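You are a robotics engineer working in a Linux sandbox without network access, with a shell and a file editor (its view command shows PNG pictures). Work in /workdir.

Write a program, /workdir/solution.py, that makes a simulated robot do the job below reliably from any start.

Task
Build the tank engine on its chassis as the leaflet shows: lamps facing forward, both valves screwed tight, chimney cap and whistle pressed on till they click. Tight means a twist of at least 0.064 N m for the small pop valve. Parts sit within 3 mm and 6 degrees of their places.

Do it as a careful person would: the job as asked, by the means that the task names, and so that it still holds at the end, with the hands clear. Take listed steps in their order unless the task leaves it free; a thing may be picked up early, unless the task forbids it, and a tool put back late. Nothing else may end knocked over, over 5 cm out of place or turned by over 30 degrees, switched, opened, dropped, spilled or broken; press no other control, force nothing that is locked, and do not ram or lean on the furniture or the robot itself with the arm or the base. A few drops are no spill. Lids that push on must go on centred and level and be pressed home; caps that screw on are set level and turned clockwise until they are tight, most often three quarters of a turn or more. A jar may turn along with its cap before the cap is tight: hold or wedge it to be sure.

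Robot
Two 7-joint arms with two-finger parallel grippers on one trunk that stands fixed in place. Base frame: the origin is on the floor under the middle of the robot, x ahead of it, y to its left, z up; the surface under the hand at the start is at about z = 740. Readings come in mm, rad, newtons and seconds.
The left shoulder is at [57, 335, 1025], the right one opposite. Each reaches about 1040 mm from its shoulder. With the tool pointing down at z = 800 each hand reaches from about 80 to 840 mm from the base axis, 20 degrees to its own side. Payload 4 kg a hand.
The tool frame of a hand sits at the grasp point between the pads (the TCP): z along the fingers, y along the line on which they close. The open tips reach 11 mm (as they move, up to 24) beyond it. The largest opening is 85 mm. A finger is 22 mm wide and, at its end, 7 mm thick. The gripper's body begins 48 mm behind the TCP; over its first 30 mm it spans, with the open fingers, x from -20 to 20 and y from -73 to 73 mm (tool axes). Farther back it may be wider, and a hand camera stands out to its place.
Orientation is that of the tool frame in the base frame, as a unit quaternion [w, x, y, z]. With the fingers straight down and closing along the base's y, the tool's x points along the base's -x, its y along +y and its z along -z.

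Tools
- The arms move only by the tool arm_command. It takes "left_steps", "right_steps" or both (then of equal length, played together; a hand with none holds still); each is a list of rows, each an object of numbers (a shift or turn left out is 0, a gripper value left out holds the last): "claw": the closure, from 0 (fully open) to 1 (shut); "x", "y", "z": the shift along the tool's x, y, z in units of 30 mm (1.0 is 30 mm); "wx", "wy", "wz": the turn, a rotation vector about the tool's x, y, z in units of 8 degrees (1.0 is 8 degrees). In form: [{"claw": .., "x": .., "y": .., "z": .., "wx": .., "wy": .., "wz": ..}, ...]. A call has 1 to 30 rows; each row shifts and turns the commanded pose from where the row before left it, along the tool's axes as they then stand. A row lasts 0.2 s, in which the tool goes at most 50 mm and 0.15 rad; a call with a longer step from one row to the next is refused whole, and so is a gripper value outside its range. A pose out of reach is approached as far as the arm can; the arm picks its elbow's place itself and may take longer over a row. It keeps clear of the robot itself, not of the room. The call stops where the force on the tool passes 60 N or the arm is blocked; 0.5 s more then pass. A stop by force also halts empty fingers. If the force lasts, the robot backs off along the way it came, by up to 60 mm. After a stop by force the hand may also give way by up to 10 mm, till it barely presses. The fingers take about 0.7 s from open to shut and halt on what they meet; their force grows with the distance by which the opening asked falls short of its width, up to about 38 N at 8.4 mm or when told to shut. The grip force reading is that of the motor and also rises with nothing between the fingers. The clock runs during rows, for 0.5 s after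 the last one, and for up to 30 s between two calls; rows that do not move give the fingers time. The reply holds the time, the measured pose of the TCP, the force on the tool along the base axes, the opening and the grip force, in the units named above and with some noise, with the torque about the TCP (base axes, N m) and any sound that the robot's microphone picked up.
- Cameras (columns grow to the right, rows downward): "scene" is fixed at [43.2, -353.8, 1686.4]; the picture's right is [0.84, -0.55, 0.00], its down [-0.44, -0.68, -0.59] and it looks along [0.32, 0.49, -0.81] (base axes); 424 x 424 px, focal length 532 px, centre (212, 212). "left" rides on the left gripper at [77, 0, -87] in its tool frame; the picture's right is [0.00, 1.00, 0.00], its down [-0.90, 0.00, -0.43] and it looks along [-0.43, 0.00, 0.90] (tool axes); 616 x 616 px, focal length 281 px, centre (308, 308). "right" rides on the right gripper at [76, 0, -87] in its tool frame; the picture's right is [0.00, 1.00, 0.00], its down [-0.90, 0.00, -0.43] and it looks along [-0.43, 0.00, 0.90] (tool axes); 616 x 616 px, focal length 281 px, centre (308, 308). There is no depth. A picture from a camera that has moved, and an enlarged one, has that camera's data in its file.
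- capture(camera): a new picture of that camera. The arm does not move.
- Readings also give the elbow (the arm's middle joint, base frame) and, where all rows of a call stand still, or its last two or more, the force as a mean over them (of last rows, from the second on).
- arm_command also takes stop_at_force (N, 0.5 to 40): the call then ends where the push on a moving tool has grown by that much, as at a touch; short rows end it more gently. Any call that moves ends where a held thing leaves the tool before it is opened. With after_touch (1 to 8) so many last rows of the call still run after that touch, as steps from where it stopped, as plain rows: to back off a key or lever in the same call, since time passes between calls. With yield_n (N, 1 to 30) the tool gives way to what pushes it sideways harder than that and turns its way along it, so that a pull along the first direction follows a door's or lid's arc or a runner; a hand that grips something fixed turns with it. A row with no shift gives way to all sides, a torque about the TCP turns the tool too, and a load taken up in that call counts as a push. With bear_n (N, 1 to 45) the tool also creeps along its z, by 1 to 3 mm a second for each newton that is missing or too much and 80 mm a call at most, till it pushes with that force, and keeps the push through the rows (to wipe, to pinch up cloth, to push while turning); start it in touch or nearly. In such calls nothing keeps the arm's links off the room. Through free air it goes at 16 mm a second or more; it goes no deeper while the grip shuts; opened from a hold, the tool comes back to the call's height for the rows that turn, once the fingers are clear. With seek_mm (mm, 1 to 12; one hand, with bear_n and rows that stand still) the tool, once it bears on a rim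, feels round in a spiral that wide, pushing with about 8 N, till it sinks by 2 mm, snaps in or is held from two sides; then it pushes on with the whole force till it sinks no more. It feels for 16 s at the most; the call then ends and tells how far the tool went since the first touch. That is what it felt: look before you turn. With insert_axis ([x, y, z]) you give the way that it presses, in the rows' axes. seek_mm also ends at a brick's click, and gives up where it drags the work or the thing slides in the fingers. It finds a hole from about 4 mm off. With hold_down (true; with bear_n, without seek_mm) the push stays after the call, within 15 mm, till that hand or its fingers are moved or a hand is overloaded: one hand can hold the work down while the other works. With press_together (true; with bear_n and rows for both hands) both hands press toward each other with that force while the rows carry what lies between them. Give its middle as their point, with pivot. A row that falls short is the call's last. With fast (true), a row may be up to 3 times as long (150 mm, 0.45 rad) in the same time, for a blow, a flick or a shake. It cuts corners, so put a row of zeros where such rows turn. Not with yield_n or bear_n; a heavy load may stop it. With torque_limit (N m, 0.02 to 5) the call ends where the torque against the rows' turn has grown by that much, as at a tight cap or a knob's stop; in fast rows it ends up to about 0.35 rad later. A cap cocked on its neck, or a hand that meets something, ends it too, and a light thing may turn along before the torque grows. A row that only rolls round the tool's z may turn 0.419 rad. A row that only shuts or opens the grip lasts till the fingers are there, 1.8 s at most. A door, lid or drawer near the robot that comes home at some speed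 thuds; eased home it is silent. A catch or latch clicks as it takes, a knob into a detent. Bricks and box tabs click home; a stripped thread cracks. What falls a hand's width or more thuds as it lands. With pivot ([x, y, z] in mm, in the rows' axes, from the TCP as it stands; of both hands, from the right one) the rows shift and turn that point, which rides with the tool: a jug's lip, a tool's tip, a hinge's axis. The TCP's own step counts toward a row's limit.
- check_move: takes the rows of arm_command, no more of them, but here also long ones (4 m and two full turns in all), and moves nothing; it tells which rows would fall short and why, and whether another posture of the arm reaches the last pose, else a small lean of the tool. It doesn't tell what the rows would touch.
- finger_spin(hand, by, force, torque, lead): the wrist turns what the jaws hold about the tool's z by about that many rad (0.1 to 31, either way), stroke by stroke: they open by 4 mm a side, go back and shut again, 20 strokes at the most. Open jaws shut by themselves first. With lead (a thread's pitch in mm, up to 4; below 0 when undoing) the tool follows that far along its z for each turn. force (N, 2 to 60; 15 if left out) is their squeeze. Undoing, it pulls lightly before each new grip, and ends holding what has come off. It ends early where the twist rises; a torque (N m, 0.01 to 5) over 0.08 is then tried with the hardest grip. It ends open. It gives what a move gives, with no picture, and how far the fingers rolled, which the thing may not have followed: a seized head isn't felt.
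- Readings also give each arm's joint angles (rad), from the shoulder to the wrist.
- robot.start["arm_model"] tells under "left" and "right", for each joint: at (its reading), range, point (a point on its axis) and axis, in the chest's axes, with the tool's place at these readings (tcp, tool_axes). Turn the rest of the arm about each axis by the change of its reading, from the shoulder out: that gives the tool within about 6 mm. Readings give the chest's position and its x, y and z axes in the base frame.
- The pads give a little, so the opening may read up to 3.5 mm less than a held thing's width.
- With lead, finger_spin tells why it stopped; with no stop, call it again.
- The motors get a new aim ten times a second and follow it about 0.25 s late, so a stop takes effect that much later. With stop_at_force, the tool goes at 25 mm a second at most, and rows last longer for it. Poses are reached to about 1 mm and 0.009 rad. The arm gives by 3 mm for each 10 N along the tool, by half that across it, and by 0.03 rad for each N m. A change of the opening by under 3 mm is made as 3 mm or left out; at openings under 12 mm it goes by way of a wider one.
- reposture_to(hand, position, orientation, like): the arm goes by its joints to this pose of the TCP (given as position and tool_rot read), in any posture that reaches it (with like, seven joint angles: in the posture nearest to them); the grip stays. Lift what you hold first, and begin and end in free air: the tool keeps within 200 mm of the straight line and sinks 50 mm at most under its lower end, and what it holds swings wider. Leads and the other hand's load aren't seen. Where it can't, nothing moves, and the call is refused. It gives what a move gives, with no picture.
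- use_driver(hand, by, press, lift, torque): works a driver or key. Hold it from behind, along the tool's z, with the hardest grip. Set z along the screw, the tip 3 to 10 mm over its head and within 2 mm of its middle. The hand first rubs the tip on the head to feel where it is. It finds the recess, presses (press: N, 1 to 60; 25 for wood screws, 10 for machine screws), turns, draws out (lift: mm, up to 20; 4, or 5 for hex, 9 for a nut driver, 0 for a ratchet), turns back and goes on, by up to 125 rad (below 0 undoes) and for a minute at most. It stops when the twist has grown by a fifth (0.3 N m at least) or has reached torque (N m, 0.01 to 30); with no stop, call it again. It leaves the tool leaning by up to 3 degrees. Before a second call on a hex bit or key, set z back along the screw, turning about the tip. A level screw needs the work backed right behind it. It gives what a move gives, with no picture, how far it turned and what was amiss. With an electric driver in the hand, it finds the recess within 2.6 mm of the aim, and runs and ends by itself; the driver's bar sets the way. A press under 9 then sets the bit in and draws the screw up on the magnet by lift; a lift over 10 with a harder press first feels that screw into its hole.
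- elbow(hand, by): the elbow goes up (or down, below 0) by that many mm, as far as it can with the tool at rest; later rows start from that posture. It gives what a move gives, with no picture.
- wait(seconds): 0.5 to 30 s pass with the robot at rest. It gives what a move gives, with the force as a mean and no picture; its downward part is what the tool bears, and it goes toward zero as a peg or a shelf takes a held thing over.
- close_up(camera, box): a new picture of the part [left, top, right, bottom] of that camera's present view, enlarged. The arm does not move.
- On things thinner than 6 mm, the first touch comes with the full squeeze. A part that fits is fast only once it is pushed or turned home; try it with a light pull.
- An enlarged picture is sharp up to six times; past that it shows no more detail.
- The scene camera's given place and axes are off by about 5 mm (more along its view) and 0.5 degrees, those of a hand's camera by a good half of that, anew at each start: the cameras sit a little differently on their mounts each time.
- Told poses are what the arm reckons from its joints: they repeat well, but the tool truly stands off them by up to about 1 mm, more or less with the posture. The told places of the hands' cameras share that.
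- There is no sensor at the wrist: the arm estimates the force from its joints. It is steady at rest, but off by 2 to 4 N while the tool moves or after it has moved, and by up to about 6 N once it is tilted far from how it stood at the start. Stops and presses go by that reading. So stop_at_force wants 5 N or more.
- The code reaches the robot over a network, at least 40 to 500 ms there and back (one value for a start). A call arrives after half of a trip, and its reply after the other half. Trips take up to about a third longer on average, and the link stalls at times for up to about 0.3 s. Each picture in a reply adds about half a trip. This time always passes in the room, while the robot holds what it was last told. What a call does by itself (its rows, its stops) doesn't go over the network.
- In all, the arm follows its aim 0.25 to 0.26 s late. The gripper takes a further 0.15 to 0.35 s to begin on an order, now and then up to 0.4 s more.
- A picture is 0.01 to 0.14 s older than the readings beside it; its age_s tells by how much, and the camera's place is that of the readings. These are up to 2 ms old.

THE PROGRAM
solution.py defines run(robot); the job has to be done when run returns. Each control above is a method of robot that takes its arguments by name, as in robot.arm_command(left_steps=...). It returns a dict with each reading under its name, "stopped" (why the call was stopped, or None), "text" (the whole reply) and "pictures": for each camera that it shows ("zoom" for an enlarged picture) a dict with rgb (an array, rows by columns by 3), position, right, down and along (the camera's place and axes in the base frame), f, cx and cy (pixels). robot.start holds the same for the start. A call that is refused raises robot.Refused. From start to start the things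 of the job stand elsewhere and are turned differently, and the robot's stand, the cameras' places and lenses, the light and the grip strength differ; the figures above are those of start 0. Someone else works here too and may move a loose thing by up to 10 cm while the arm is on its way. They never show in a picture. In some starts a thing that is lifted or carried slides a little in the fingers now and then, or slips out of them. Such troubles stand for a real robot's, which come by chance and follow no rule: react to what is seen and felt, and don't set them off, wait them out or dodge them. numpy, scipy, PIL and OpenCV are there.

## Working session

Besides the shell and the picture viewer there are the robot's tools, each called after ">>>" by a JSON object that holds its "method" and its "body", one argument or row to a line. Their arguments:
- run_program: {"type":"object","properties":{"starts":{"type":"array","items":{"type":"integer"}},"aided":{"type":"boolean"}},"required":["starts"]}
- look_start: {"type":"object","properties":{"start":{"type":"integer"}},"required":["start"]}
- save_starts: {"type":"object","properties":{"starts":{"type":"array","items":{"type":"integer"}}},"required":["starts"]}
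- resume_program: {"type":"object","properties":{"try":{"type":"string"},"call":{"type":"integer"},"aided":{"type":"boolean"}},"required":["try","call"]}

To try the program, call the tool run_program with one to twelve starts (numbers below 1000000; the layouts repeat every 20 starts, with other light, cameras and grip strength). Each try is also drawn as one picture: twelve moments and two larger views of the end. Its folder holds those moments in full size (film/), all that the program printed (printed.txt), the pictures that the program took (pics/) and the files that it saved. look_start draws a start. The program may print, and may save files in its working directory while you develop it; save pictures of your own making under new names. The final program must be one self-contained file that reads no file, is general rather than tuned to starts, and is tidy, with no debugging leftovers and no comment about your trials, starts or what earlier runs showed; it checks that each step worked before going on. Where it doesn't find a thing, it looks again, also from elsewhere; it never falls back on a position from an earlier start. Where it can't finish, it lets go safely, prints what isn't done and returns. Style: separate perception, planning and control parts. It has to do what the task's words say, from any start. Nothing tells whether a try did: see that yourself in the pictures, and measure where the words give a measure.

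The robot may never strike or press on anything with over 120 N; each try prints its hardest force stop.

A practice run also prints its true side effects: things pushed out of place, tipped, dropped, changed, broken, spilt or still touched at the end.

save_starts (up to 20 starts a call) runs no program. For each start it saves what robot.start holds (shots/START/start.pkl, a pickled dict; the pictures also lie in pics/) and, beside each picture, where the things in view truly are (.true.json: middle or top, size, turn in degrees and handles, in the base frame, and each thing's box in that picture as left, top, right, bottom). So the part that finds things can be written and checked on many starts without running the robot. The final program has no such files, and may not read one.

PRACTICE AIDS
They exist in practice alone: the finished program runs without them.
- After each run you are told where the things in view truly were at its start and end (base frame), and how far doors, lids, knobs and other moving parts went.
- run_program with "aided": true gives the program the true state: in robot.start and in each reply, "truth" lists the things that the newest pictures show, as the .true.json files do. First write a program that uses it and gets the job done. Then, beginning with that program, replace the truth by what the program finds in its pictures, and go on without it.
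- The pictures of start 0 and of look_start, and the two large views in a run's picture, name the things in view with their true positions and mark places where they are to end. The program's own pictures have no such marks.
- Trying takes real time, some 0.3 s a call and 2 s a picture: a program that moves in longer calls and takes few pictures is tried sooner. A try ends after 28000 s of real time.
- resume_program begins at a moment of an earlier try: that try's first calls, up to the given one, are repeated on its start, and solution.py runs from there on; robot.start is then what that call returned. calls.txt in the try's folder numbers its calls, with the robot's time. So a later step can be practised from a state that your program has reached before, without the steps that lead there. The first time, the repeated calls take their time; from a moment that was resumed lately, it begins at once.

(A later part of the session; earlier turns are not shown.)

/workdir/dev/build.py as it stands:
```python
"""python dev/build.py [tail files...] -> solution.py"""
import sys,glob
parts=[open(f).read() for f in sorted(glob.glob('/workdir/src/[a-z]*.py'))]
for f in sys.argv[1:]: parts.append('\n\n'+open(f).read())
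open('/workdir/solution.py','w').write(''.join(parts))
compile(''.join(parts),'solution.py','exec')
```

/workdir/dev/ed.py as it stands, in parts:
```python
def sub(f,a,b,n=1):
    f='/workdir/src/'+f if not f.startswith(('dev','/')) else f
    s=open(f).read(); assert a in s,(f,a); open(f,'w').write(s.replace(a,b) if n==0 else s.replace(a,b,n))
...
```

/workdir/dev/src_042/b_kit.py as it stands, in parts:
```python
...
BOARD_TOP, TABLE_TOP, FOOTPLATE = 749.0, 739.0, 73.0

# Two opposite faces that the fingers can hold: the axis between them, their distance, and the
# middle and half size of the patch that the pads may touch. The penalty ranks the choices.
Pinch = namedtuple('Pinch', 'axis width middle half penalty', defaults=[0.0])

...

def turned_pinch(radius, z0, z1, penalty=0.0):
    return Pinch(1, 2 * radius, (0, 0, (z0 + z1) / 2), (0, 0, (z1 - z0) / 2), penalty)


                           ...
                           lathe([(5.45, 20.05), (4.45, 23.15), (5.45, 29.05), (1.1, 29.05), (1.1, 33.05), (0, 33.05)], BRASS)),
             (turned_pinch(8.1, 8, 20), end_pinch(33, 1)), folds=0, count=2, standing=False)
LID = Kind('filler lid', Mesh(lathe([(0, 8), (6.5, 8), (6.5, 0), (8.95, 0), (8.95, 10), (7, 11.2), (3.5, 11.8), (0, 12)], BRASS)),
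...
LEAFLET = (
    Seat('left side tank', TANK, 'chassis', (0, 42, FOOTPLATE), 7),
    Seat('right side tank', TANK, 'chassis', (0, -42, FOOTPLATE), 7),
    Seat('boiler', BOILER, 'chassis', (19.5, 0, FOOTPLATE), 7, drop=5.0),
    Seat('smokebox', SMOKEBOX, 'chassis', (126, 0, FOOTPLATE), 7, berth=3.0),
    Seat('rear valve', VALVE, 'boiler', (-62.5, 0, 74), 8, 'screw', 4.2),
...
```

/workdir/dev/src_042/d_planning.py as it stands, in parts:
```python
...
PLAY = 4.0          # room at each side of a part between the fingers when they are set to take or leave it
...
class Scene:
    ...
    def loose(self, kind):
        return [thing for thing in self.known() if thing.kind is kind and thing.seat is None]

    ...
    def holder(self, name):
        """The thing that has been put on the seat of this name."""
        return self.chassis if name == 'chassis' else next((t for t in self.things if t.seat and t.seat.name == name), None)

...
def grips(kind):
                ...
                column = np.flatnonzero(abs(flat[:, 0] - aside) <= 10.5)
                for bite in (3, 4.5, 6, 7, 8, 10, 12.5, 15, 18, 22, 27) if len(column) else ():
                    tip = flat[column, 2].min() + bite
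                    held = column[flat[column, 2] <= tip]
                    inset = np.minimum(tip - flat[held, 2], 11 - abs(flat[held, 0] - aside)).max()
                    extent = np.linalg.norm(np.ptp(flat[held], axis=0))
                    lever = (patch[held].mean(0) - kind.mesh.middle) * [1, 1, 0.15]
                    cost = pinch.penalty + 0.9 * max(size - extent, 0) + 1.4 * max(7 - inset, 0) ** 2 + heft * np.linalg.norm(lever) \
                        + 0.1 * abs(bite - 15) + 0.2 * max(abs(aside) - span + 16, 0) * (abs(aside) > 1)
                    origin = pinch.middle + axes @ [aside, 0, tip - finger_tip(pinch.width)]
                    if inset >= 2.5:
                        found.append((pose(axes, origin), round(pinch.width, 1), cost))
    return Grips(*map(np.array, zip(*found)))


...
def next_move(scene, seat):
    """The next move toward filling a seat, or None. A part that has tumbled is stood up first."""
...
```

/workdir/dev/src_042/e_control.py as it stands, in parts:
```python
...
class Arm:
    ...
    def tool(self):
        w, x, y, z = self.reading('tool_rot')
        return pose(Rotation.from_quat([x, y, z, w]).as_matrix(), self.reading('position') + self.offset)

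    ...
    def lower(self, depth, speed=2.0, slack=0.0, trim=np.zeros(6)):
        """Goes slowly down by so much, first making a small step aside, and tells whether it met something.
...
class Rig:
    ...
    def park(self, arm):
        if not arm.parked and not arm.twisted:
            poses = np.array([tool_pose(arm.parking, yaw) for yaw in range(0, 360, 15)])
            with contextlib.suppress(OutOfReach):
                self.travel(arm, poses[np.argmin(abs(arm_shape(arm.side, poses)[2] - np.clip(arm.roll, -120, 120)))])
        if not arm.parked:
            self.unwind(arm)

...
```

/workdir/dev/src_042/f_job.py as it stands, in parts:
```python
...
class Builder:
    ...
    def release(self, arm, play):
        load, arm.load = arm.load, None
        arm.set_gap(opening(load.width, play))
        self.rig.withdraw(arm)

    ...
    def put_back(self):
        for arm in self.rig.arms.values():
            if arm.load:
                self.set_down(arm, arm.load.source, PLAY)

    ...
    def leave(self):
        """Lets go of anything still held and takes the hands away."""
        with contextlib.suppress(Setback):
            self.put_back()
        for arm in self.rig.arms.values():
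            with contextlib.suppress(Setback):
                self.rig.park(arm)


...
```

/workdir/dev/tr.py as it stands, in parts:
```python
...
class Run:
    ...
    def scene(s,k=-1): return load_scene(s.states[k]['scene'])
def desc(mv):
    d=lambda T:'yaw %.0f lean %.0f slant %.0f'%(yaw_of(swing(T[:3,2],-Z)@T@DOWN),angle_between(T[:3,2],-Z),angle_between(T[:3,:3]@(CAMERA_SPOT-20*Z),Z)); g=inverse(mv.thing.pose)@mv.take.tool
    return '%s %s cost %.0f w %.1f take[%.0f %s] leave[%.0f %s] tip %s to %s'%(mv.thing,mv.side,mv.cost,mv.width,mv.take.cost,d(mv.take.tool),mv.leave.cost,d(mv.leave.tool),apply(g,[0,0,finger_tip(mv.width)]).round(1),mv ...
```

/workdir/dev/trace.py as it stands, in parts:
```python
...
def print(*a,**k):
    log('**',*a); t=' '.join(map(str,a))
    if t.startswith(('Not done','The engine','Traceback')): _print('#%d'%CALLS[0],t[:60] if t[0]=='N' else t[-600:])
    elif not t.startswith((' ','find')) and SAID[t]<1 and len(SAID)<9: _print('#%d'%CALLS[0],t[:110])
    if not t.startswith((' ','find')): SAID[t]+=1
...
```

View /workdir/view/a.png

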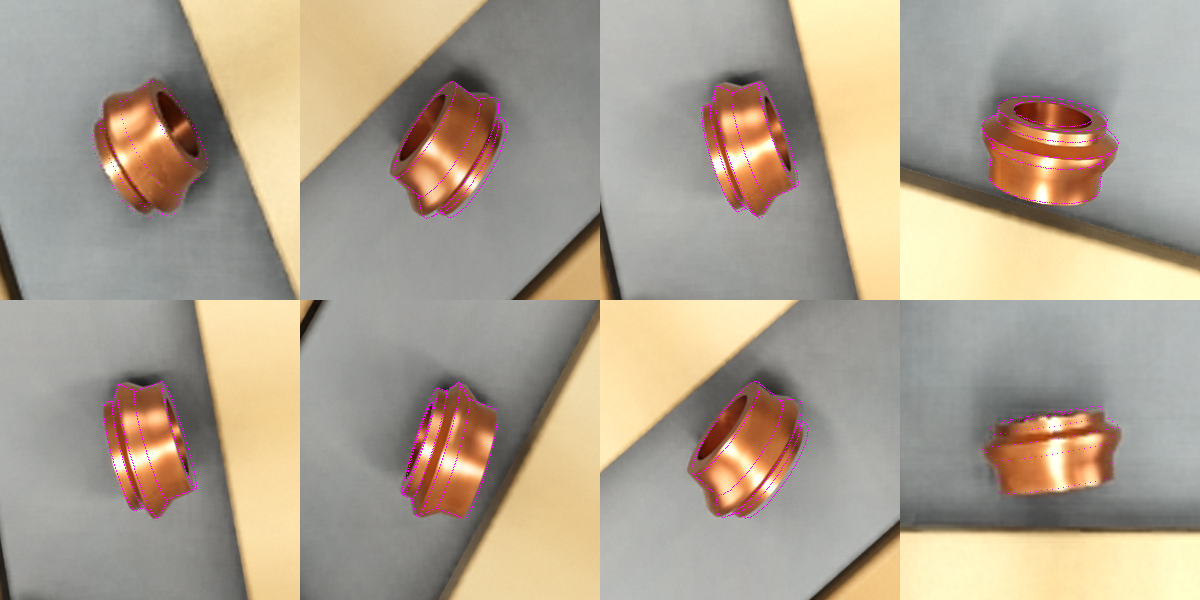

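```bash
cd /workdir && cat > /tmp/e5.py <<'EOF'
exec(open('/workdir/dev/ed.py').read())
sub('b_kit.py','''# Two opposite faces that the fingers can hold: the axis between them, their distance, and the
# middle and half size of the patch that the pads may touch. The penalty ranks the choices.
Pinch = namedtuple('Pinch', 'axis width middle half penalty', defaults=[0.0])''','''# Two opposite faces that the fingers can hold: the axis between them, their distance, and the middle and half size of the patch
# that the pads may touch. The penalty ranks the choices. Pads that reach less than `depth` past a ridge may ride up over it.
Pinch = namedtuple('Pinch', 'axis width middle half penalty depth', defaults=[0.0, 0.0])''')
sub('b_kit.py','''def turned_pinch(radius, z0, z1, penalty=0.0):
    return Pinch(1, 2 * radius, (0, 0, (z0 + z1) / 2), (0, 0, (z1 - z0) / 2), penalty)''','''def turned_pinch(radius, z0, z1, depth=0.0):
    return Pinch(1, 2 * radius, (0, 0, (z0 + z1) / 2), (0, 0, (z1 - z0) / 2), depth=depth)''')
sub('b_kit.py','turned_pinch(8.1, 8, 20)','turned_pinch(8.1, 8, 20, depth=3.5)')
sub('d_planning.py',"+ 0.1 * abs(bite - 15) + 0.2 * max(abs(aside) - span + 16, 0) * (abs(aside) > 1)","+ 25 * (inset < pinch.depth) + 0.1 * abs(bite - 15) + 0.2 * max(abs(aside) - span + 16, 0) * (abs(aside) > 1)")
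EOF
python /tmp/e5.py; grep -n "turned_pinch(" src/*.py; awk 'length>136 {print FILENAME": "FNR}' src/*.py; cat src/a_geometry.py src/c1_edges.py
```

```text
src/b_kit.py:93:def turned_pinch(radius, z0, z1, depth=0.0):
src/b_kit.py:117:             (turned_pinch(8.1, 8, 20, depth=3.5), end_pinch(33, 1)), folds=0, count=2, standing=False)
src/b_kit.py:119:           (turned_pinch(9, 0, 10), end_pinch(12, 6)), folds=0, count=2)
src/b_kit.py:122:            (turned_pinch(14.5, 5, 20),), folds=0)
src/b_kit.py:125:               (turned_pinch(10, 5, 30), end_pinch(36, 5)), folds=0)
src/b_kit.py:128:           (turned_pinch(12.5, 5, 11), end_pinch(12, 9)), folds=0)
src/b_kit.py:137:               (turned_pinch(6.3, 1, 21), end_pinch(26, 1.5)), folds=0)
"""Builds the tank engine on its chassis, in the order of the leaflet.

Lengths are in mm and angles in degrees unless noted. A pose is a 4 x 4 matrix.
The file has five parts: geometry, the kit, perception, planning, and control with the job itself.
"""
import contextlib
import itertools
import math
from collections import Counter, namedtuple
from dataclasses import dataclass
from functools import cached_property, lru_cache

import cv2
import numpy as np
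from scipy.spatial import ConvexHull, cKDTree
from scipy.spatial.transform import Rotation

# ======================================================================================
# Geometry
# ======================================================================================

X, Y, Z = np.eye(3)


def unit(v):
    v = np.asarray(v, float)
    return v / np.maximum(np.linalg.norm(v, axis=-1, keepdims=True), 1e-12)


def batches(count, size):
    """Slices that take a long array piece by piece, to spare memory."""
    return [slice(first, first + size) for first in range(0, count, size)]


def pose(rotation=None, position=(0, 0, 0)):
    T = np.eye(4)
    if rotation is not None:
        T[:3, :3] = rotation
    T[:3, 3] = position
    return T


def shift(x=0.0, y=0.0, z=0.0):
    return pose(position=(x, y, z))


def turn(axis, degrees):
    return pose(Rotation.from_rotvec(unit(axis) * math.radians(degrees)).as_matrix())


def inverse(T):
    return pose(T[:3, :3].T, -T[:3, :3].T @ T[:3, 3])


def apply(T, points):
    return np.asarray(points, float) @ T[:3, :3].T + T[:3, 3]


def rotation_vector(R):
    return Rotation.from_matrix(R).as_rotvec()


def angle_between(a, b):
    return math.degrees(math.acos(float(np.clip(unit(a) @ unit(b), -1, 1))))


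def yaw_of(T):
    return math.degrees(math.atan2(T[1, 0] - T[0, 1], T[0, 0] + T[1, 1]))


def swing(a, b):
    """The shortest turn that takes direction a to direction b."""
    axis = np.cross(unit(a), unit(b))
    if np.linalg.norm(axis) < 1e-9:
        axis = np.cross(a, X if abs(unit(a)[0]) < 0.9 else Y)
    return turn(axis, angle_between(a, b))


def nudged(T, step):
    """T shifted by step[:3] and turned about its own origin by step[3:] (rad), in the outer axes."""
    return pose(Rotation.from_rotvec(step[3:]).as_matrix() @ T[:3, :3], T[:3, 3] + step[:3])


def difference(T, T0):
    """The step for which nudged(T0, step) is T."""
    return np.concatenate([T[:3, 3] - T0[:3, 3], rotation_vector(T[:3, :3] @ T0[:3, :3].T)])


Loft = namedtuple('Loft', 'rings colours')


def loft(rings, colour, closed=True):
    """A skin over rings of points, each anticlockwise about the way from the first to the last."""
    rings = [np.asarray(ring, float) for ring in rings]
    colours = list(colour) if isinstance(colour, (list, tuple)) else [colour] * (len(rings) - 1)
    if closed:
        rings = [rings[0] * 0 + rings[0].mean(0)] + rings + [rings[-1] * 0 + rings[-1].mean(0)]
        colours = colours[:1] + colours + colours[-1:]
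    return Loft(np.array(rings), colours)


def moved(T, skin):
    return Loft(apply(T, skin.rings), skin.colours)


def lathe(profile, colour, sides=24):
    """A turned shape about z; the profile lists (radius, height) from the foot outward and up."""
    a = np.arange(sides) * 2 * np.pi / sides
    rings = [np.stack([r * np.cos(a), r * np.sin(a), 0 * a + z], 1) for r, z in profile]
    return loft(rings, colour, closed=False)


def rod(radius, z0, z1, colour, sides=24):
    return lathe([(0, z0), (radius, z0), (radius, z1), (0, z1)], colour, sides)


def rectangle(half_x, half_y, z, radius=0.0):
    ring = []
    for quarter, (sx, sy) in enumerate([(1, 1), (-1, 1), (-1, -1), (1, -1)]):
        for a in np.radians(90 * quarter + np.array([0, 45, 90] if radius else [0])):
            ring.append([sx * (half_x - radius) + radius * np.cos(a), sy * (half_y - radius) + radius * np.sin(a), z])
    return np.array(ring)


def block(half_x, half_y, z0, z1, colour, x=0.0, y=0.0, radius=0.0, socket=0.0):
    """A box; with a radius its upper and upright edges are rounded, and it may be hollow from below for some depth."""
    rings = [rectangle(half_x - 3, half_y - 3, z, radius / 100) for z in (z0 + socket, z0) if socket]
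    rings += [rectangle(half_x, half_y, z0, radius), rectangle(half_x, half_y, z1 - radius, radius)]
    if radius:
        for inset, drop in [(0.293 * radius, 0.293 * radius), (0.99 * radius, 0)]:
            rings.append(rectangle(half_x - inset, half_y - inset, z1 - drop, radius - inset))
    return moved(shift(x, y), loft(rings, colour))


class Mesh:
    """Faces and edges of a set of lofts."""

    def __init__(self, *skins):
        quads, colours, ends, sides, count = [], [], [], [], 0
        for rings, band_colours in skins:
            bands, n = len(rings) - 1, rings.shape[1]
            following = np.roll(rings, -1, 1)
            quads.append(np.stack([rings[:-1], following[:-1], following[1:], rings[1:]], 2).reshape(-1, 4, 3))
            colours.append(np.repeat(band_colours, n))
            face = count + np.arange(bands * n).reshape(bands, n)
            ends.append(np.stack([rings[1:-1], following[1:-1]], 2).reshape(-1, 2, 3))
            sides.append(np.stack([face[:-1], face[1:]], 2).reshape(-1, 2))
            ends.append(np.stack([rings[:-1], rings[1:]], 2).reshape(-1, 2, 3))
            sides.append(np.stack([np.roll(face, 1, 1), face], 2).reshape(-1, 2))
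            count += bands * n
        self.quads, self.colours = np.concatenate(quads), np.concatenate(colours)
        self.ends, self.sides = np.concatenate(ends), np.concatenate(sides)
        cross = np.cross(self.quads[:, 2] - self.quads[:, 0], self.quads[:, 3] - self.quads[:, 1])
        self.normals, self.areas = unit(cross), np.linalg.norm(cross, axis=1) / 2
        self.offsets = (self.normals * self.quads[:, 0]).sum(1)
        first, second = self.sides.T
        self.sharp = ((self.normals[first] * self.normals[second]).sum(1) < math.cos(math.radians(33))) \
            | (self.colours[first] != self.colours[second])
        self.corners = np.unique(self.quads.reshape(-1, 3).round(3), axis=0)
        self.low, self.high = self.corners.min(0), self.corners.max(0)
        self.middle = (self.low + self.high) / 2
        self.radius = float(np.linalg.norm(self.corners - self.middle, axis=1).max())

    def facing(self, eye):
        return self.normals @ eye > self.offsets

    def cast(self, eye, rays):
        """For rays from the eye, in the mesh's frame: how many ray lengths to the first face, and which it is."""
        reach, face = np.full(len(rays), np.inf), np.full(len(rays), -1)
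        to_middle = self.middle - eye
        near = np.flatnonzero(np.linalg.norm(np.cross(unit(rays), to_middle), axis=1) <= self.radius)
        if not len(near):
            return reach, face
        front = np.flatnonzero(self.facing(eye))
        corners = self.quads[front] - eye
        walls = np.cross(corners, np.roll(corners, -1, 1)).astype(np.float32)
        for batch in batches(len(near), 4000):
            directions = rays[near[batch]].astype(np.float32)
            inside = np.ones((len(directions), len(front)), bool)
            for k in range(4):
                inside &= directions @ walls[:, k].T <= 0
            i, j = np.nonzero(inside)
            i, j = near[batch][i], front[j]
            t = (self.offsets[j] - self.normals[j] @ eye) / np.minimum((self.normals[j] * rays[i]).sum(1), -1e-12)
            order = np.argsort(-t)
            reach[i[order]], face[i[order]] = t[order], j[order]
        return reach, face

    @lru_cache(maxsize=None)
    def surface(self, spacing):
        """Points spread over the faces, about so far apart, with the face that each lies on."""
        points, faces = [], []
        for index, (a, b, c, d) in enumerate(self.quads):
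            across = max(np.linalg.norm(b - a), np.linalg.norm(c - d))
            along = max(np.linalg.norm(d - a), np.linalg.norm(c - b))
            u, v = np.meshgrid(*[np.linspace(0.02, 0.98, int(length / spacing * 1.5) + 2) for length in (across, along)])
            u, v = u.reshape(-1, 1), v.reshape(-1, 1)
            points.append((a * (1 - u) + b * u) * (1 - v) + (d * (1 - u) + c * u) * v)
            faces.append(np.full(len(u), index))
        points, faces = np.concatenate(points), np.concatenate(faces)
        outermost = np.argsort(-np.linalg.norm(points - self.middle, axis=1))
        keep = outermost[np.unique(np.floor(points[outermost] / spacing), axis=0, return_index=True)[1]]
        return points[keep], faces[keep]


# ======================================================================================
# Perception
# ======================================================================================

class View:
    """A picture with its camera. `mount` is the measured correction to the camera's told place.

    `tints` collects the colour of the board's wood in the pictures of one camera.
    """

    def __init__(self, picture, mount=None, blockers=(), tints=None):
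        self.tints = [] if tints is None else tints
        self.rgb = np.ascontiguousarray(picture['rgb'][..., :3])
        self.f, self.centre = float(picture['f']), np.array([picture['cx'], picture['cy']], float)
        axes = np.array([picture['right'], picture['down'], picture['along']], float).T
        self.told = pose(Rotation.from_matrix(axes).as_matrix(), picture['position'])
        self.blockers = list(blockers)
        self.size = np.array(self.rgb.shape[1::-1])
        self.set_mount(np.eye(4) if mount is None else mount)

    def set_mount(self, mount):
        self.mount, self.pose = mount, self.told @ mount
        self.eye, self.axes = self.pose[:3, 3], self.pose[:3, :3]

    def project(self, points):
        """Pixels and depths of points."""
        local = (np.asarray(points, float) - self.eye) @ self.axes
        depth = np.maximum(local[..., 2], 1.0)
        return self.centre + self.f * local[..., :2] / depth[..., None], depth

    def rays(self, pixels):
        flat = (np.asarray(pixels, float) - self.centre) / self.f
        return np.concatenate([flat, np.ones(flat.shape[:-1] + (1,))], -1) @ self.axes.T

    def within(self, pixels, margin=2):
        return ((pixels > margin) & (pixels < self.size - margin)).all(-1)

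    def cast(self, mesh, T, rays):
        return mesh.cast(apply(inverse(T), self.eye), rays @ T[:3, :3])

    def hidden(self, points, others, slack=1.0):
        """Which points lie behind the fingers or behind one of the other (mesh, pose) pairs."""
        rays = points - self.eye
        limit = 1 - slack / np.linalg.norm(rays, axis=1)
        hidden = np.zeros(len(points), bool)
        for mesh, T in itertools.chain(self.blockers, others):
            hidden |= self.cast(mesh, T, rays)[0] < limit
        return hidden

    @lru_cache(maxsize=16)
    def smoothed(self, level):
        """The logarithm of the colours, blurred over 2 ** (level / 2) pixels."""
        return cv2.GaussianBlur(np.log(self.rgb.astype(np.float32) + 25), (0, 0), 2 ** (level / 2))


def sample(image, pixels):
    """Image values at an (n, m, 2) array of pixel positions."""
    grid = (pixels - 0.5).astype(np.float32)
    return cv2.remap(image, grid[..., 0], grid[..., 1], cv2.INTER_LINEAR, borderMode=cv2.BORDER_REPLICATE)


Edges = namedtuple('Edges', 'view points pixels normals scale offsets strengths', defaults=[None, None])


def expected_edges(view, mesh, T, others=(), count=260):
    """Points on the edges of a mesh that the view should show, with their image normals."""
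    eye = apply(inverse(T), view.eye)
    first, second = mesh.facing(eye)[mesh.sides].T
    rough = (mesh.colours[mesh.sides] == ROUGH).T
    shown = np.flatnonzero(((first != second) | (first & second & mesh.sharp)) & ~(rough[0] & rough[1]))
    ends, depths = view.project(apply(T, mesh.ends[shown]))
    lengths = np.linalg.norm(ends[:, 1] - ends[:, 0], axis=1) * (depths.min(1) > 20)
    total = np.concatenate([[0], np.cumsum(np.minimum(lengths, 2000))])
    marks = np.arange(0.5, min(count * 8, total[-1] / 2)) * max(total[-1] / (count * 8), 2)
    index = np.minimum(np.searchsorted(total, marks) - 1, len(shown) - 1)
    along = (marks - total[index]) / np.maximum(total[index + 1] - total[index], 1e-9)
    edge = shown[index]
    points = mesh.ends[edge, 0] + along[:, None] * (mesh.ends[edge, 1] - mesh.ends[edge, 0])
    pixels, depths = view.project(apply(T, points))
    keep = np.flatnonzero(view.within(pixels, 4))
    keep = keep[::max(1, round(len(keep) / (2 * count)))]
    if len(keep):
        keep = keep[~view.hidden(apply(T, points[keep]), [(mesh, T)], 0.4)]
    if len(keep):
        keep = keep[~view.hidden(apply(T, points[keep]), others, 2.0)]
    tangents = unit(ends[index[keep], 1] - ends[index[keep], 0])
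    normals = np.stack([tangents[:, 1], -tangents[:, 0]], 1)
    return Edges(view, points[keep], pixels[keep], normals, view.f / depths[keep])


def measured_edges(edges, reach):
    """Looks to both sides of each expected point, `reach` mm far, for the three best changes of colour."""
    step = max(reach * float(np.median(edges.scale)) / 12, 0.6)
    ticks = np.arange(-14, 15) * step
    line = edges.pixels[:, None] + ticks[None, :, None] * edges.normals[:, None]
    tangents = edges.normals[:, None, ::-1] * [-1, 1]
    image = edges.view.smoothed(round(2 * math.log2(max(0.7, 0.7 * step))))
    profile = sum(sample(image, line + tangents * k * max(step, 1.5)) for k in (-1, 0, 1)) / 3
    change = profile[:, 2:] - profile[:, :-2]
    grey = change.mean(2, keepdims=True)
    slope = np.linalg.norm(grey + 2 * (change - grey), axis=2)
    before, here, after = slope[:, :-2], slope[:, 1:-1], slope[:, 2:]
    peaks = np.where((here > before) & (here >= after), here, 0)
    offsets = ticks[2:-2] + step * 0.5 * (before - after) / np.minimum(before - 2 * here + after, -1e-6)
    best = np.argsort(-peaks, 1)[:, :3]
    peaks, offsets = np.take_along_axis(peaks, best, 1), np.take_along_axis(offsets, best, 1)
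    strengths = peaks ** 2 / (peaks ** 2 + 0.08 ** 2) * np.sqrt(peaks / np.maximum(peaks[:, :1], 1e-6))
    return edges._replace(offsets=np.where(peaks > 0, offsets, 1e3), strengths=strengths)


def edge_errors(edges, T, spread):
    """How far each point is from the edge that it is taken to belong to (mm), with weight and gradient."""
    view, points = edges.view, apply(T, edges.points)
    pixels, depths = view.project(points)
    gone = ((pixels - edges.pixels) * edges.normals).sum(1)
    errors = (edges.offsets - gone[:, None]) / edges.scale[:, None]
    spread = np.maximum(spread, 0.7 / edges.scale)[:, None]
    odds = edges.strengths * np.exp(-0.5 * np.minimum((errors / spread) ** 2, 50))
    shares = odds / (odds.sum(1, keepdims=True) + 0.2)
    weights = shares.sum(1)
    lean = ((pixels - view.centre) * edges.normals).sum(1) / view.f
    gradient = np.column_stack([edges.normals, -lean]) @ view.axes.T * (view.f / depths / edges.scale)[:, None]
    support = odds.max(1)
    return (shares * errors).sum(1) / np.maximum(weights, 1e-9), weights, gradient, points, support


Fit = namedtuple('Fit', 'pose support shown')


def looseness(T, shifts, turns, axes=np.eye(3), pivot=None):
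    """The information matrix of a pose that is known to so many mm along, and degrees about, the given axes."""
    lever = np.zeros(3) if pivot is None else pivot - T[:3, 3]
    change = np.block([[axes.T, axes.T @ np.cross(np.eye(3), lever).T], [np.zeros((3, 3)), axes.T]])
    sigmas = np.concatenate([np.broadcast_to(shifts, 3), np.radians(np.broadcast_to(turns, 3))])
    return change.T @ np.diag(sigmas ** -2.0) @ change


def fit(mesh, start, views, known, others=(), reaches=(4, 2, 1), mount=None):
    """The pose near `start` at which the edges of a mesh lie on those in the views.

    `known` tells how well the start is known. With `mount`, the camera's mount is found as well and
    set in the views. The result tells what share of the edges was found, and on how many points.
    """
    T, supports = start, []
    for reach in reaches:
        expected = [expected_edges(view, mesh, T, others) for view in views]
        found = [measured_edges(edges, reach) for edges in expected if len(edges.points) >= 8]
        for spread in np.geomspace(0.6 * reach, 0.22 * reach, 5):
            normal, right, supports = np.zeros((12, 12)), np.zeros(12), []
            normal[:6, :6], right[:6] = known, -known @ difference(T, start)
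            normal[6:, 6:] = looseness(np.eye(4), (3, 3, 6), 0.4) * (1e12 if mount is None else 1)
            right[6:] = 0 if mount is None else -normal[6:, 6:] @ difference(mount, np.eye(4))
            for edges in found:
                errors, weights, gradient, points, support = edge_errors(edges, T, spread)
                axes = edges.view.told[:3, :3]
                slopes = np.hstack([gradient, np.cross(points - T[:3, 3], gradient),
                                    -gradient @ axes, -np.cross(points - edges.view.eye, gradient) @ axes])
                weights = weights * 40 / max(len(errors), 150) / np.maximum(max(0.3, spread), 0.7 / edges.scale) ** 2
                normal += slopes.T @ (slopes * weights[:, None])
                right += slopes.T @ (weights * errors)
                supports.append(support)
            step = np.linalg.solve(normal, right)
            T = nudged(T, step[:6])
            if mount is not None:
                mount = nudged(mount, step[6:])
                for view in views:
                    view.set_mount(mount)
    supports = np.concatenate(supports + [[]])
    return Fit(T, float(supports.sum() / max(len(supports), 1)), len(supports))
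```

```bash
cd /workdir && cat > /tmp/e6.py <<'EOF'
exec(open('/workdir/dev/ed.py').read())
sub('f_job.py','''        """Lets go of anything still held and takes the hands away."""
        with contextlib.suppress(Setback):
            self.put_back()
        for arm in self.rig.arms.values():
            with contextlib.suppress(Setback):
                self.rig.park(arm)
''','''        """Sets down anything still held, where it came from or else on what is under it, and takes the hands away."""
        with contextlib.suppress(Setback):
            self.put_back()
        for arm in self.rig.arms.values():
            with contextlib.suppress(Setback):
                if arm.load and arm.lower(arm.tool[2, 3] - TABLE_TOP, 5):
                    self.release(arm, PLAY)
                self.rig.park(arm)
''')
sub('a_geometry.py','''Lengths are in mm and angles in degrees unless noted. A pose is a 4 x 4 matrix.
The file has five parts: geometry, the kit, perception, planning, and control with the job itself.
''','''The parts are found by fitting their shapes to the pictures of the hand cameras. Each is then gripped, measured in the
fingers, lowered onto its seat by touch, made fast where it has to be, and looked at again before the next one is taken.

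Lengths are in mm and angles in degrees unless noted. A pose is a 4 x 4 matrix.
The file has six parts: geometry, the kit, perception, planning, control, and the job itself.
''')
EOF
python /tmp/e6.py; awk 'length>136 {print FILENAME": "FNR}' src/*.py; cat > /tmp/t11.py <<'EOF'
exec(open('/workdir/dev/tr.py').read())
import re
seats={s.name:s for s in LEAFLET}
for d in ['042_start60','042_start82','042_start90','042_start99','042_start75']:
    r=Run(d); done=set()
    for k,st in enumerate(r.states):
        if st['name'] in ('rear valve','front valve'):
            sc=r.scene(k); seat=seats[st['name']]
            if sc.holder(seat.name) or not sc.loose(seat.kind): continue
            m=next_move(sc,seat); print(d,k,st['name'],m and desc(m),flush=True)
EOF
python /tmp/t11.py
```

```text
042_start60 4 rear valve valve[489. -57. 755.] right cost 66 w 16.2 take[15 yaw -22 lean 0 slant 36] leave[38 yaw -152 lean 90 slant 54] tip [ 4.5 -0.  19.6] to [383. 280. 917.]
042_start60 6 front valve valve[488.  26. 756.] left cost 65 w 33.0 take[25 yaw 168 lean 0 slant 36] leave[0 yaw 135 lean 0 slant 36] tip [ 3.5  9.  16.5] to [518. 166. 756.]
042_start60 7 front valve valve[479. -32. 755.] right cost 99 w 16.2 take[13 yaw -92 lean 30 slant 66] leave[31 yaw -167 lean 60 slant 24] tip [-1.3 -0.  11.7] to [382. 240. 917.]
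042_start60 8 front valve valve[479. -31. 756.] left cost 94 w 16.2 take[37 yaw 88 lean 45 slant 9] leave[38 yaw 73 lean 45 slant 81] tip [-2.4 -0.   7.7] to [382. 240. 917.]
042_start82 5 rear valve valve[470.  23. 756.] left cost 98 w 16.2 take[61 yaw 78 lean 45 slant 81] leave[16 yaw 75 lean 45 slant 9] tip [-2.  -0.  11.7] to [364. 242. 917.]
042_start82 7 front valve valve[453. 134. 756.] left cost 42 w 16.2 take[26 yaw 172 lean 15 slant 51] leave[6 yaw 90 lean 15 slant 51] tip [ 2.8 -0.  14.8] to [498. 170. 756.]
042_start82 8 front valve valve[453. 134. 756.] left cost 45 w 16.2 take[16 yaw -8 lean 30 slant 6] leave[11 yaw -135 lean 30 slant 6] tip [-0.  -0.  20.1] to [470. -66. 756.]
042_start82 9 front valve valve[453. 134. 756.] left cost 48 w 16.2 take[20 yaw -20 lean 30 slant 6] leave[11 yaw -135 lean 30 slant 6] tip [-0.   0.  20.1] to [470. -66. 756.]
042_start82 10 front valve valve[470. -66. 757.] left cost 51 w 16.2 take[21 yaw 45 lean 60 slant 24] leave[11 yaw 120 lean 30 slant 66] tip [-3.9  0.   9.7] to [364. 202. 917.]
042_start90 4 rear valve valve[279. -37. 756.] right cost 69 w 16.2 take[27 yaw -26 lean 45 slant 81] leave[23 yaw -30 lean 45 slant 9] tip [-2.4  0.   7.7] to [364. 143. 917.]
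042_start90 6 front valve valve[280. -87. 756.] left cost 97 w 16.2 take[33 yaw 78 lean 30 slant 66] leave[44 yaw 15 lean 60 slant 24] tip [-0. -0. 11.] to [364. 103. 917.]
042_start90 7 front valve valve[280. -86. 756.] left cost 70 w 33.0 take[29 yaw -10 lean 15 slant 51] leave[0 yaw 135 lean 0 slant 36] tip [-0.4  9.2 16.5] to [502.  74. 756.]
042_start90 8 front valve valve[502.  74. 757.] left cost 50 w 16.2 take[19 yaw 46 lean 60 slant 24] leave[11 yaw 90 lean 30 slant 66] tip [-3.7  1.   9.7] to [364. 103. 917.]
042_start99 4 rear valve valve[569.  18. 756.] left cost 22 w 33.0 take[3 yaw 161 lean 0 slant 36] leave[2 yaw 135 lean 0 slant 36] tip [ 5.  -0.  16.5] to [502. -58. 756.]
042_start99 5 rear valve valve[566.  19. 756.] left cost 21 w 33.0 take[3 yaw 163 lean 0 slant 36] leave[2 yaw 135 lean 0 slant 36] tip [ 5.  -0.  16.5] to [502. -58. 756.]
042_start99 6 rear valve valve[502. -59. 756.] right cost 86 w 16.2 take[2 yaw -135 lean 6 slant 36] leave[33 yaw -150 lean 90 slant 54] tip [ 2.6 -1.5 19.6] to [466. 243. 917.]
042_start99 8 front valve valve[555. 185. 757.] left cost 47 w 16.2 take[16 yaw 154 lean 30 slant 66] leave[13 yaw 45 lean 30 slant 66] tip [-0.  -0.  20.1] to [502. -58. 756.]
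042_start99 9 front valve valve[502. -58. 756.] right cost 54 w 16.2 take[5 yaw -135 lean 0 slant 35] leave[43 yaw -165 lean 90 slant 54] tip [ 6.  -0.  19.6] to [466. 203. 917.]
042_start75 4 rear valve valve[398. -85. 755.] right cost 82 w 16.2 take[15 yaw -26 lean 0 slant 36] leave[56 yaw -165 lean 90 slant 54] tip [ 4.5 -0.  16.8] to [414. 243. 917.]
042_start75 6 front valve valve[324.  83. 755.] left cost 27 w 33.0 take[6 yaw 5 lean 0 slant 36] leave[2 yaw 180 lean 0 slant 36] tip [ 5.   6.  16.5] to [586. 254. 756.]
042_start75 7 front valve valve[586. 254. 756.] right cost 90 w 16.2 take[24 yaw -89 lean 60 slant 24] leave[11 yaw 0 lean 30 slant 66] tip [-4.4  2.6 11.9] to [414. 203. 917.]
```

```bash
cd /workdir && grep -h " fing " runs/042_start{75,86,83}/trace.txt | cut -c1-420; python dev/build.py && mkdir -p dev/src_043 && cp src/*.py dev/src_043/ && cp solution.py dev/final_043.py && python -c "import ast;ast.parse(open('solution.py').read())" && grep -nE "open\(|pickle|truth|trace|start [0-9]" solution.py; wc solution.py
```

```text
   #240 fing l n0 by=31 torq=0.09 lead=1.0 t478 [414.5 243.5 932.3] F [0 -0 0] q[-0.6 0.8 -1.5 1.9 0.8 1.3 3.1] g 23.9 0.0  {'fingers rolled': '15.184', 'strokes': '6'}
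   #243 fing l n0 by=31 torq=0.09 lead=1.0 t527 [414.3 243.8 932.6] F [2 -0 0] q[-0.6 0.7 -1.3 1.9 0.7 1.2 2.3] g 22.1 0.0 the twist at the wrist rose to the torque asked for {'fingers rolled': '8.762', 'strokes': '5'}
   #319 fing r n0 by=31 torq=0.09 lead=1.0 t710 [415.2 203.4 932.0] F [-1 -1 2] q[1.1 0.9 0.4 0.8 -0.3 1.5 -2.8] g 22.1 0.0  {'fingers rolled': '16.057', 'strokes': '6'}
   #322 fing r n0 by=31 torq=0.09 lead=1.0 t758 [415.4 202.9 932.3] F [2 -1 -0] q[1.0 0.9 0.2 0.8 -0.1 1.4 -1.8] g 24.4 0.0 the twist at the wrist rose to the torque asked for {'fingers rolled': '8.412', 'strokes': '5'}
   #214 fing l n0 by=31 torq=0.09 lead=1.0 t401 [415.4 194.1 932.4] F [1 -1 -0] q[-0.5 0.9 -1.6 1.9 0.9 1.4 3.1] g 22.8 0.0  {'fingers rolled': '15.359', 'strokes': '6'}
   #217 fing l n0 by=31 torq=0.09 lead=1.0 t451 [415.6 193.8 932.4] F [-0 -0 -1] q[-0.4 0.6 -1.2 1.9 0.6 1.1 2.3] g 21.6 0.0 the twist at the wrist rose to the torque asked for {'fingers rolled': '8.587', 'strokes': '5'}
   #263 fing l n0 by=31 torq=0.09 lead=1.0 t570 [415.6 153.5 931.4] F [-0 -0 -0] q[-0.4 0.8 -1.5 1.8 0.9 1.3 3.1] g 23.7 0.1  {'fingers rolled': '15.359', 'strokes': '6'}
   #266 fing l n0 by=31 torq=0.09 lead=1.0 t628 [415.7 153.6 932.4] F [1 -0 -1] q[-0.1 0.5 -0.8 1.8 0.4 1.0 0.8] g 21.6 0.1 the twist at the wrist rose to the torque asked for {'fingers rolled': '9.652', 'strokes': '6'}
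   #237 fing l n0 by=31 torq=0.09 lead=1.0 t366 [465.1 292.7 934.4] F [0 1 1] q[0.2 0.4 0.1 1.8 -0.0 1.0 1.6] g 22.0 0.0 the twist at the wrist rose to the torque asked for {'fingers rolled': '0.035', 'strokes': '2'}
   #240 fing l n0 by=31 torq=0.09 lead=1.0 t433 [464.2 294.2 930.5] F [2 0 0] q[-0.7 0.8 -1.3 1.8 0.8 1.2 3.1] g 24.9 0.0  {'fingers rolled': '16.406', 'strokes': '6'}
   #243 fing l n0 by=31 torq=0.09 lead=1.0 t482 [464.1 293.7 931.8] F [0 1 0] q[-0.5 0.5 -0.9 1.8 0.4 1.0 1.7] g 24.9 0.1 the twist at the wrist rose to the torque asked for {'fingers rolled': '8.325', 'strokes': '5'}
   #315 fing l n0 by=31 torq=0.09 lead=1.0 t640 [464.1 254.2 933.0] F [2 1 1] q[-0.6 0.8 -1.4 1.8 0.8 1.3 3.1] g 23.9 0.2  {'fingers rolled': '15.01', 'strokes': '6'}
   #318 fing l n0 by=31 torq=0.09 lead=1.0 t698 [465.1 253.6 931.8] F [1 2 0] q[-0.3 0.5 -0.7 1.8 0.3 1.0 0.8] g 23.9 0.1 the twist at the wrist rose to the torque asked for {'fingers rolled': '9.634', 'strokes': '6'}
1421:    return max(place @ spins(kind), key=lambda match: np.trace(match[:3, :3].T @ T[:3, :3]))
  2617  17116 139170 solution.py
```

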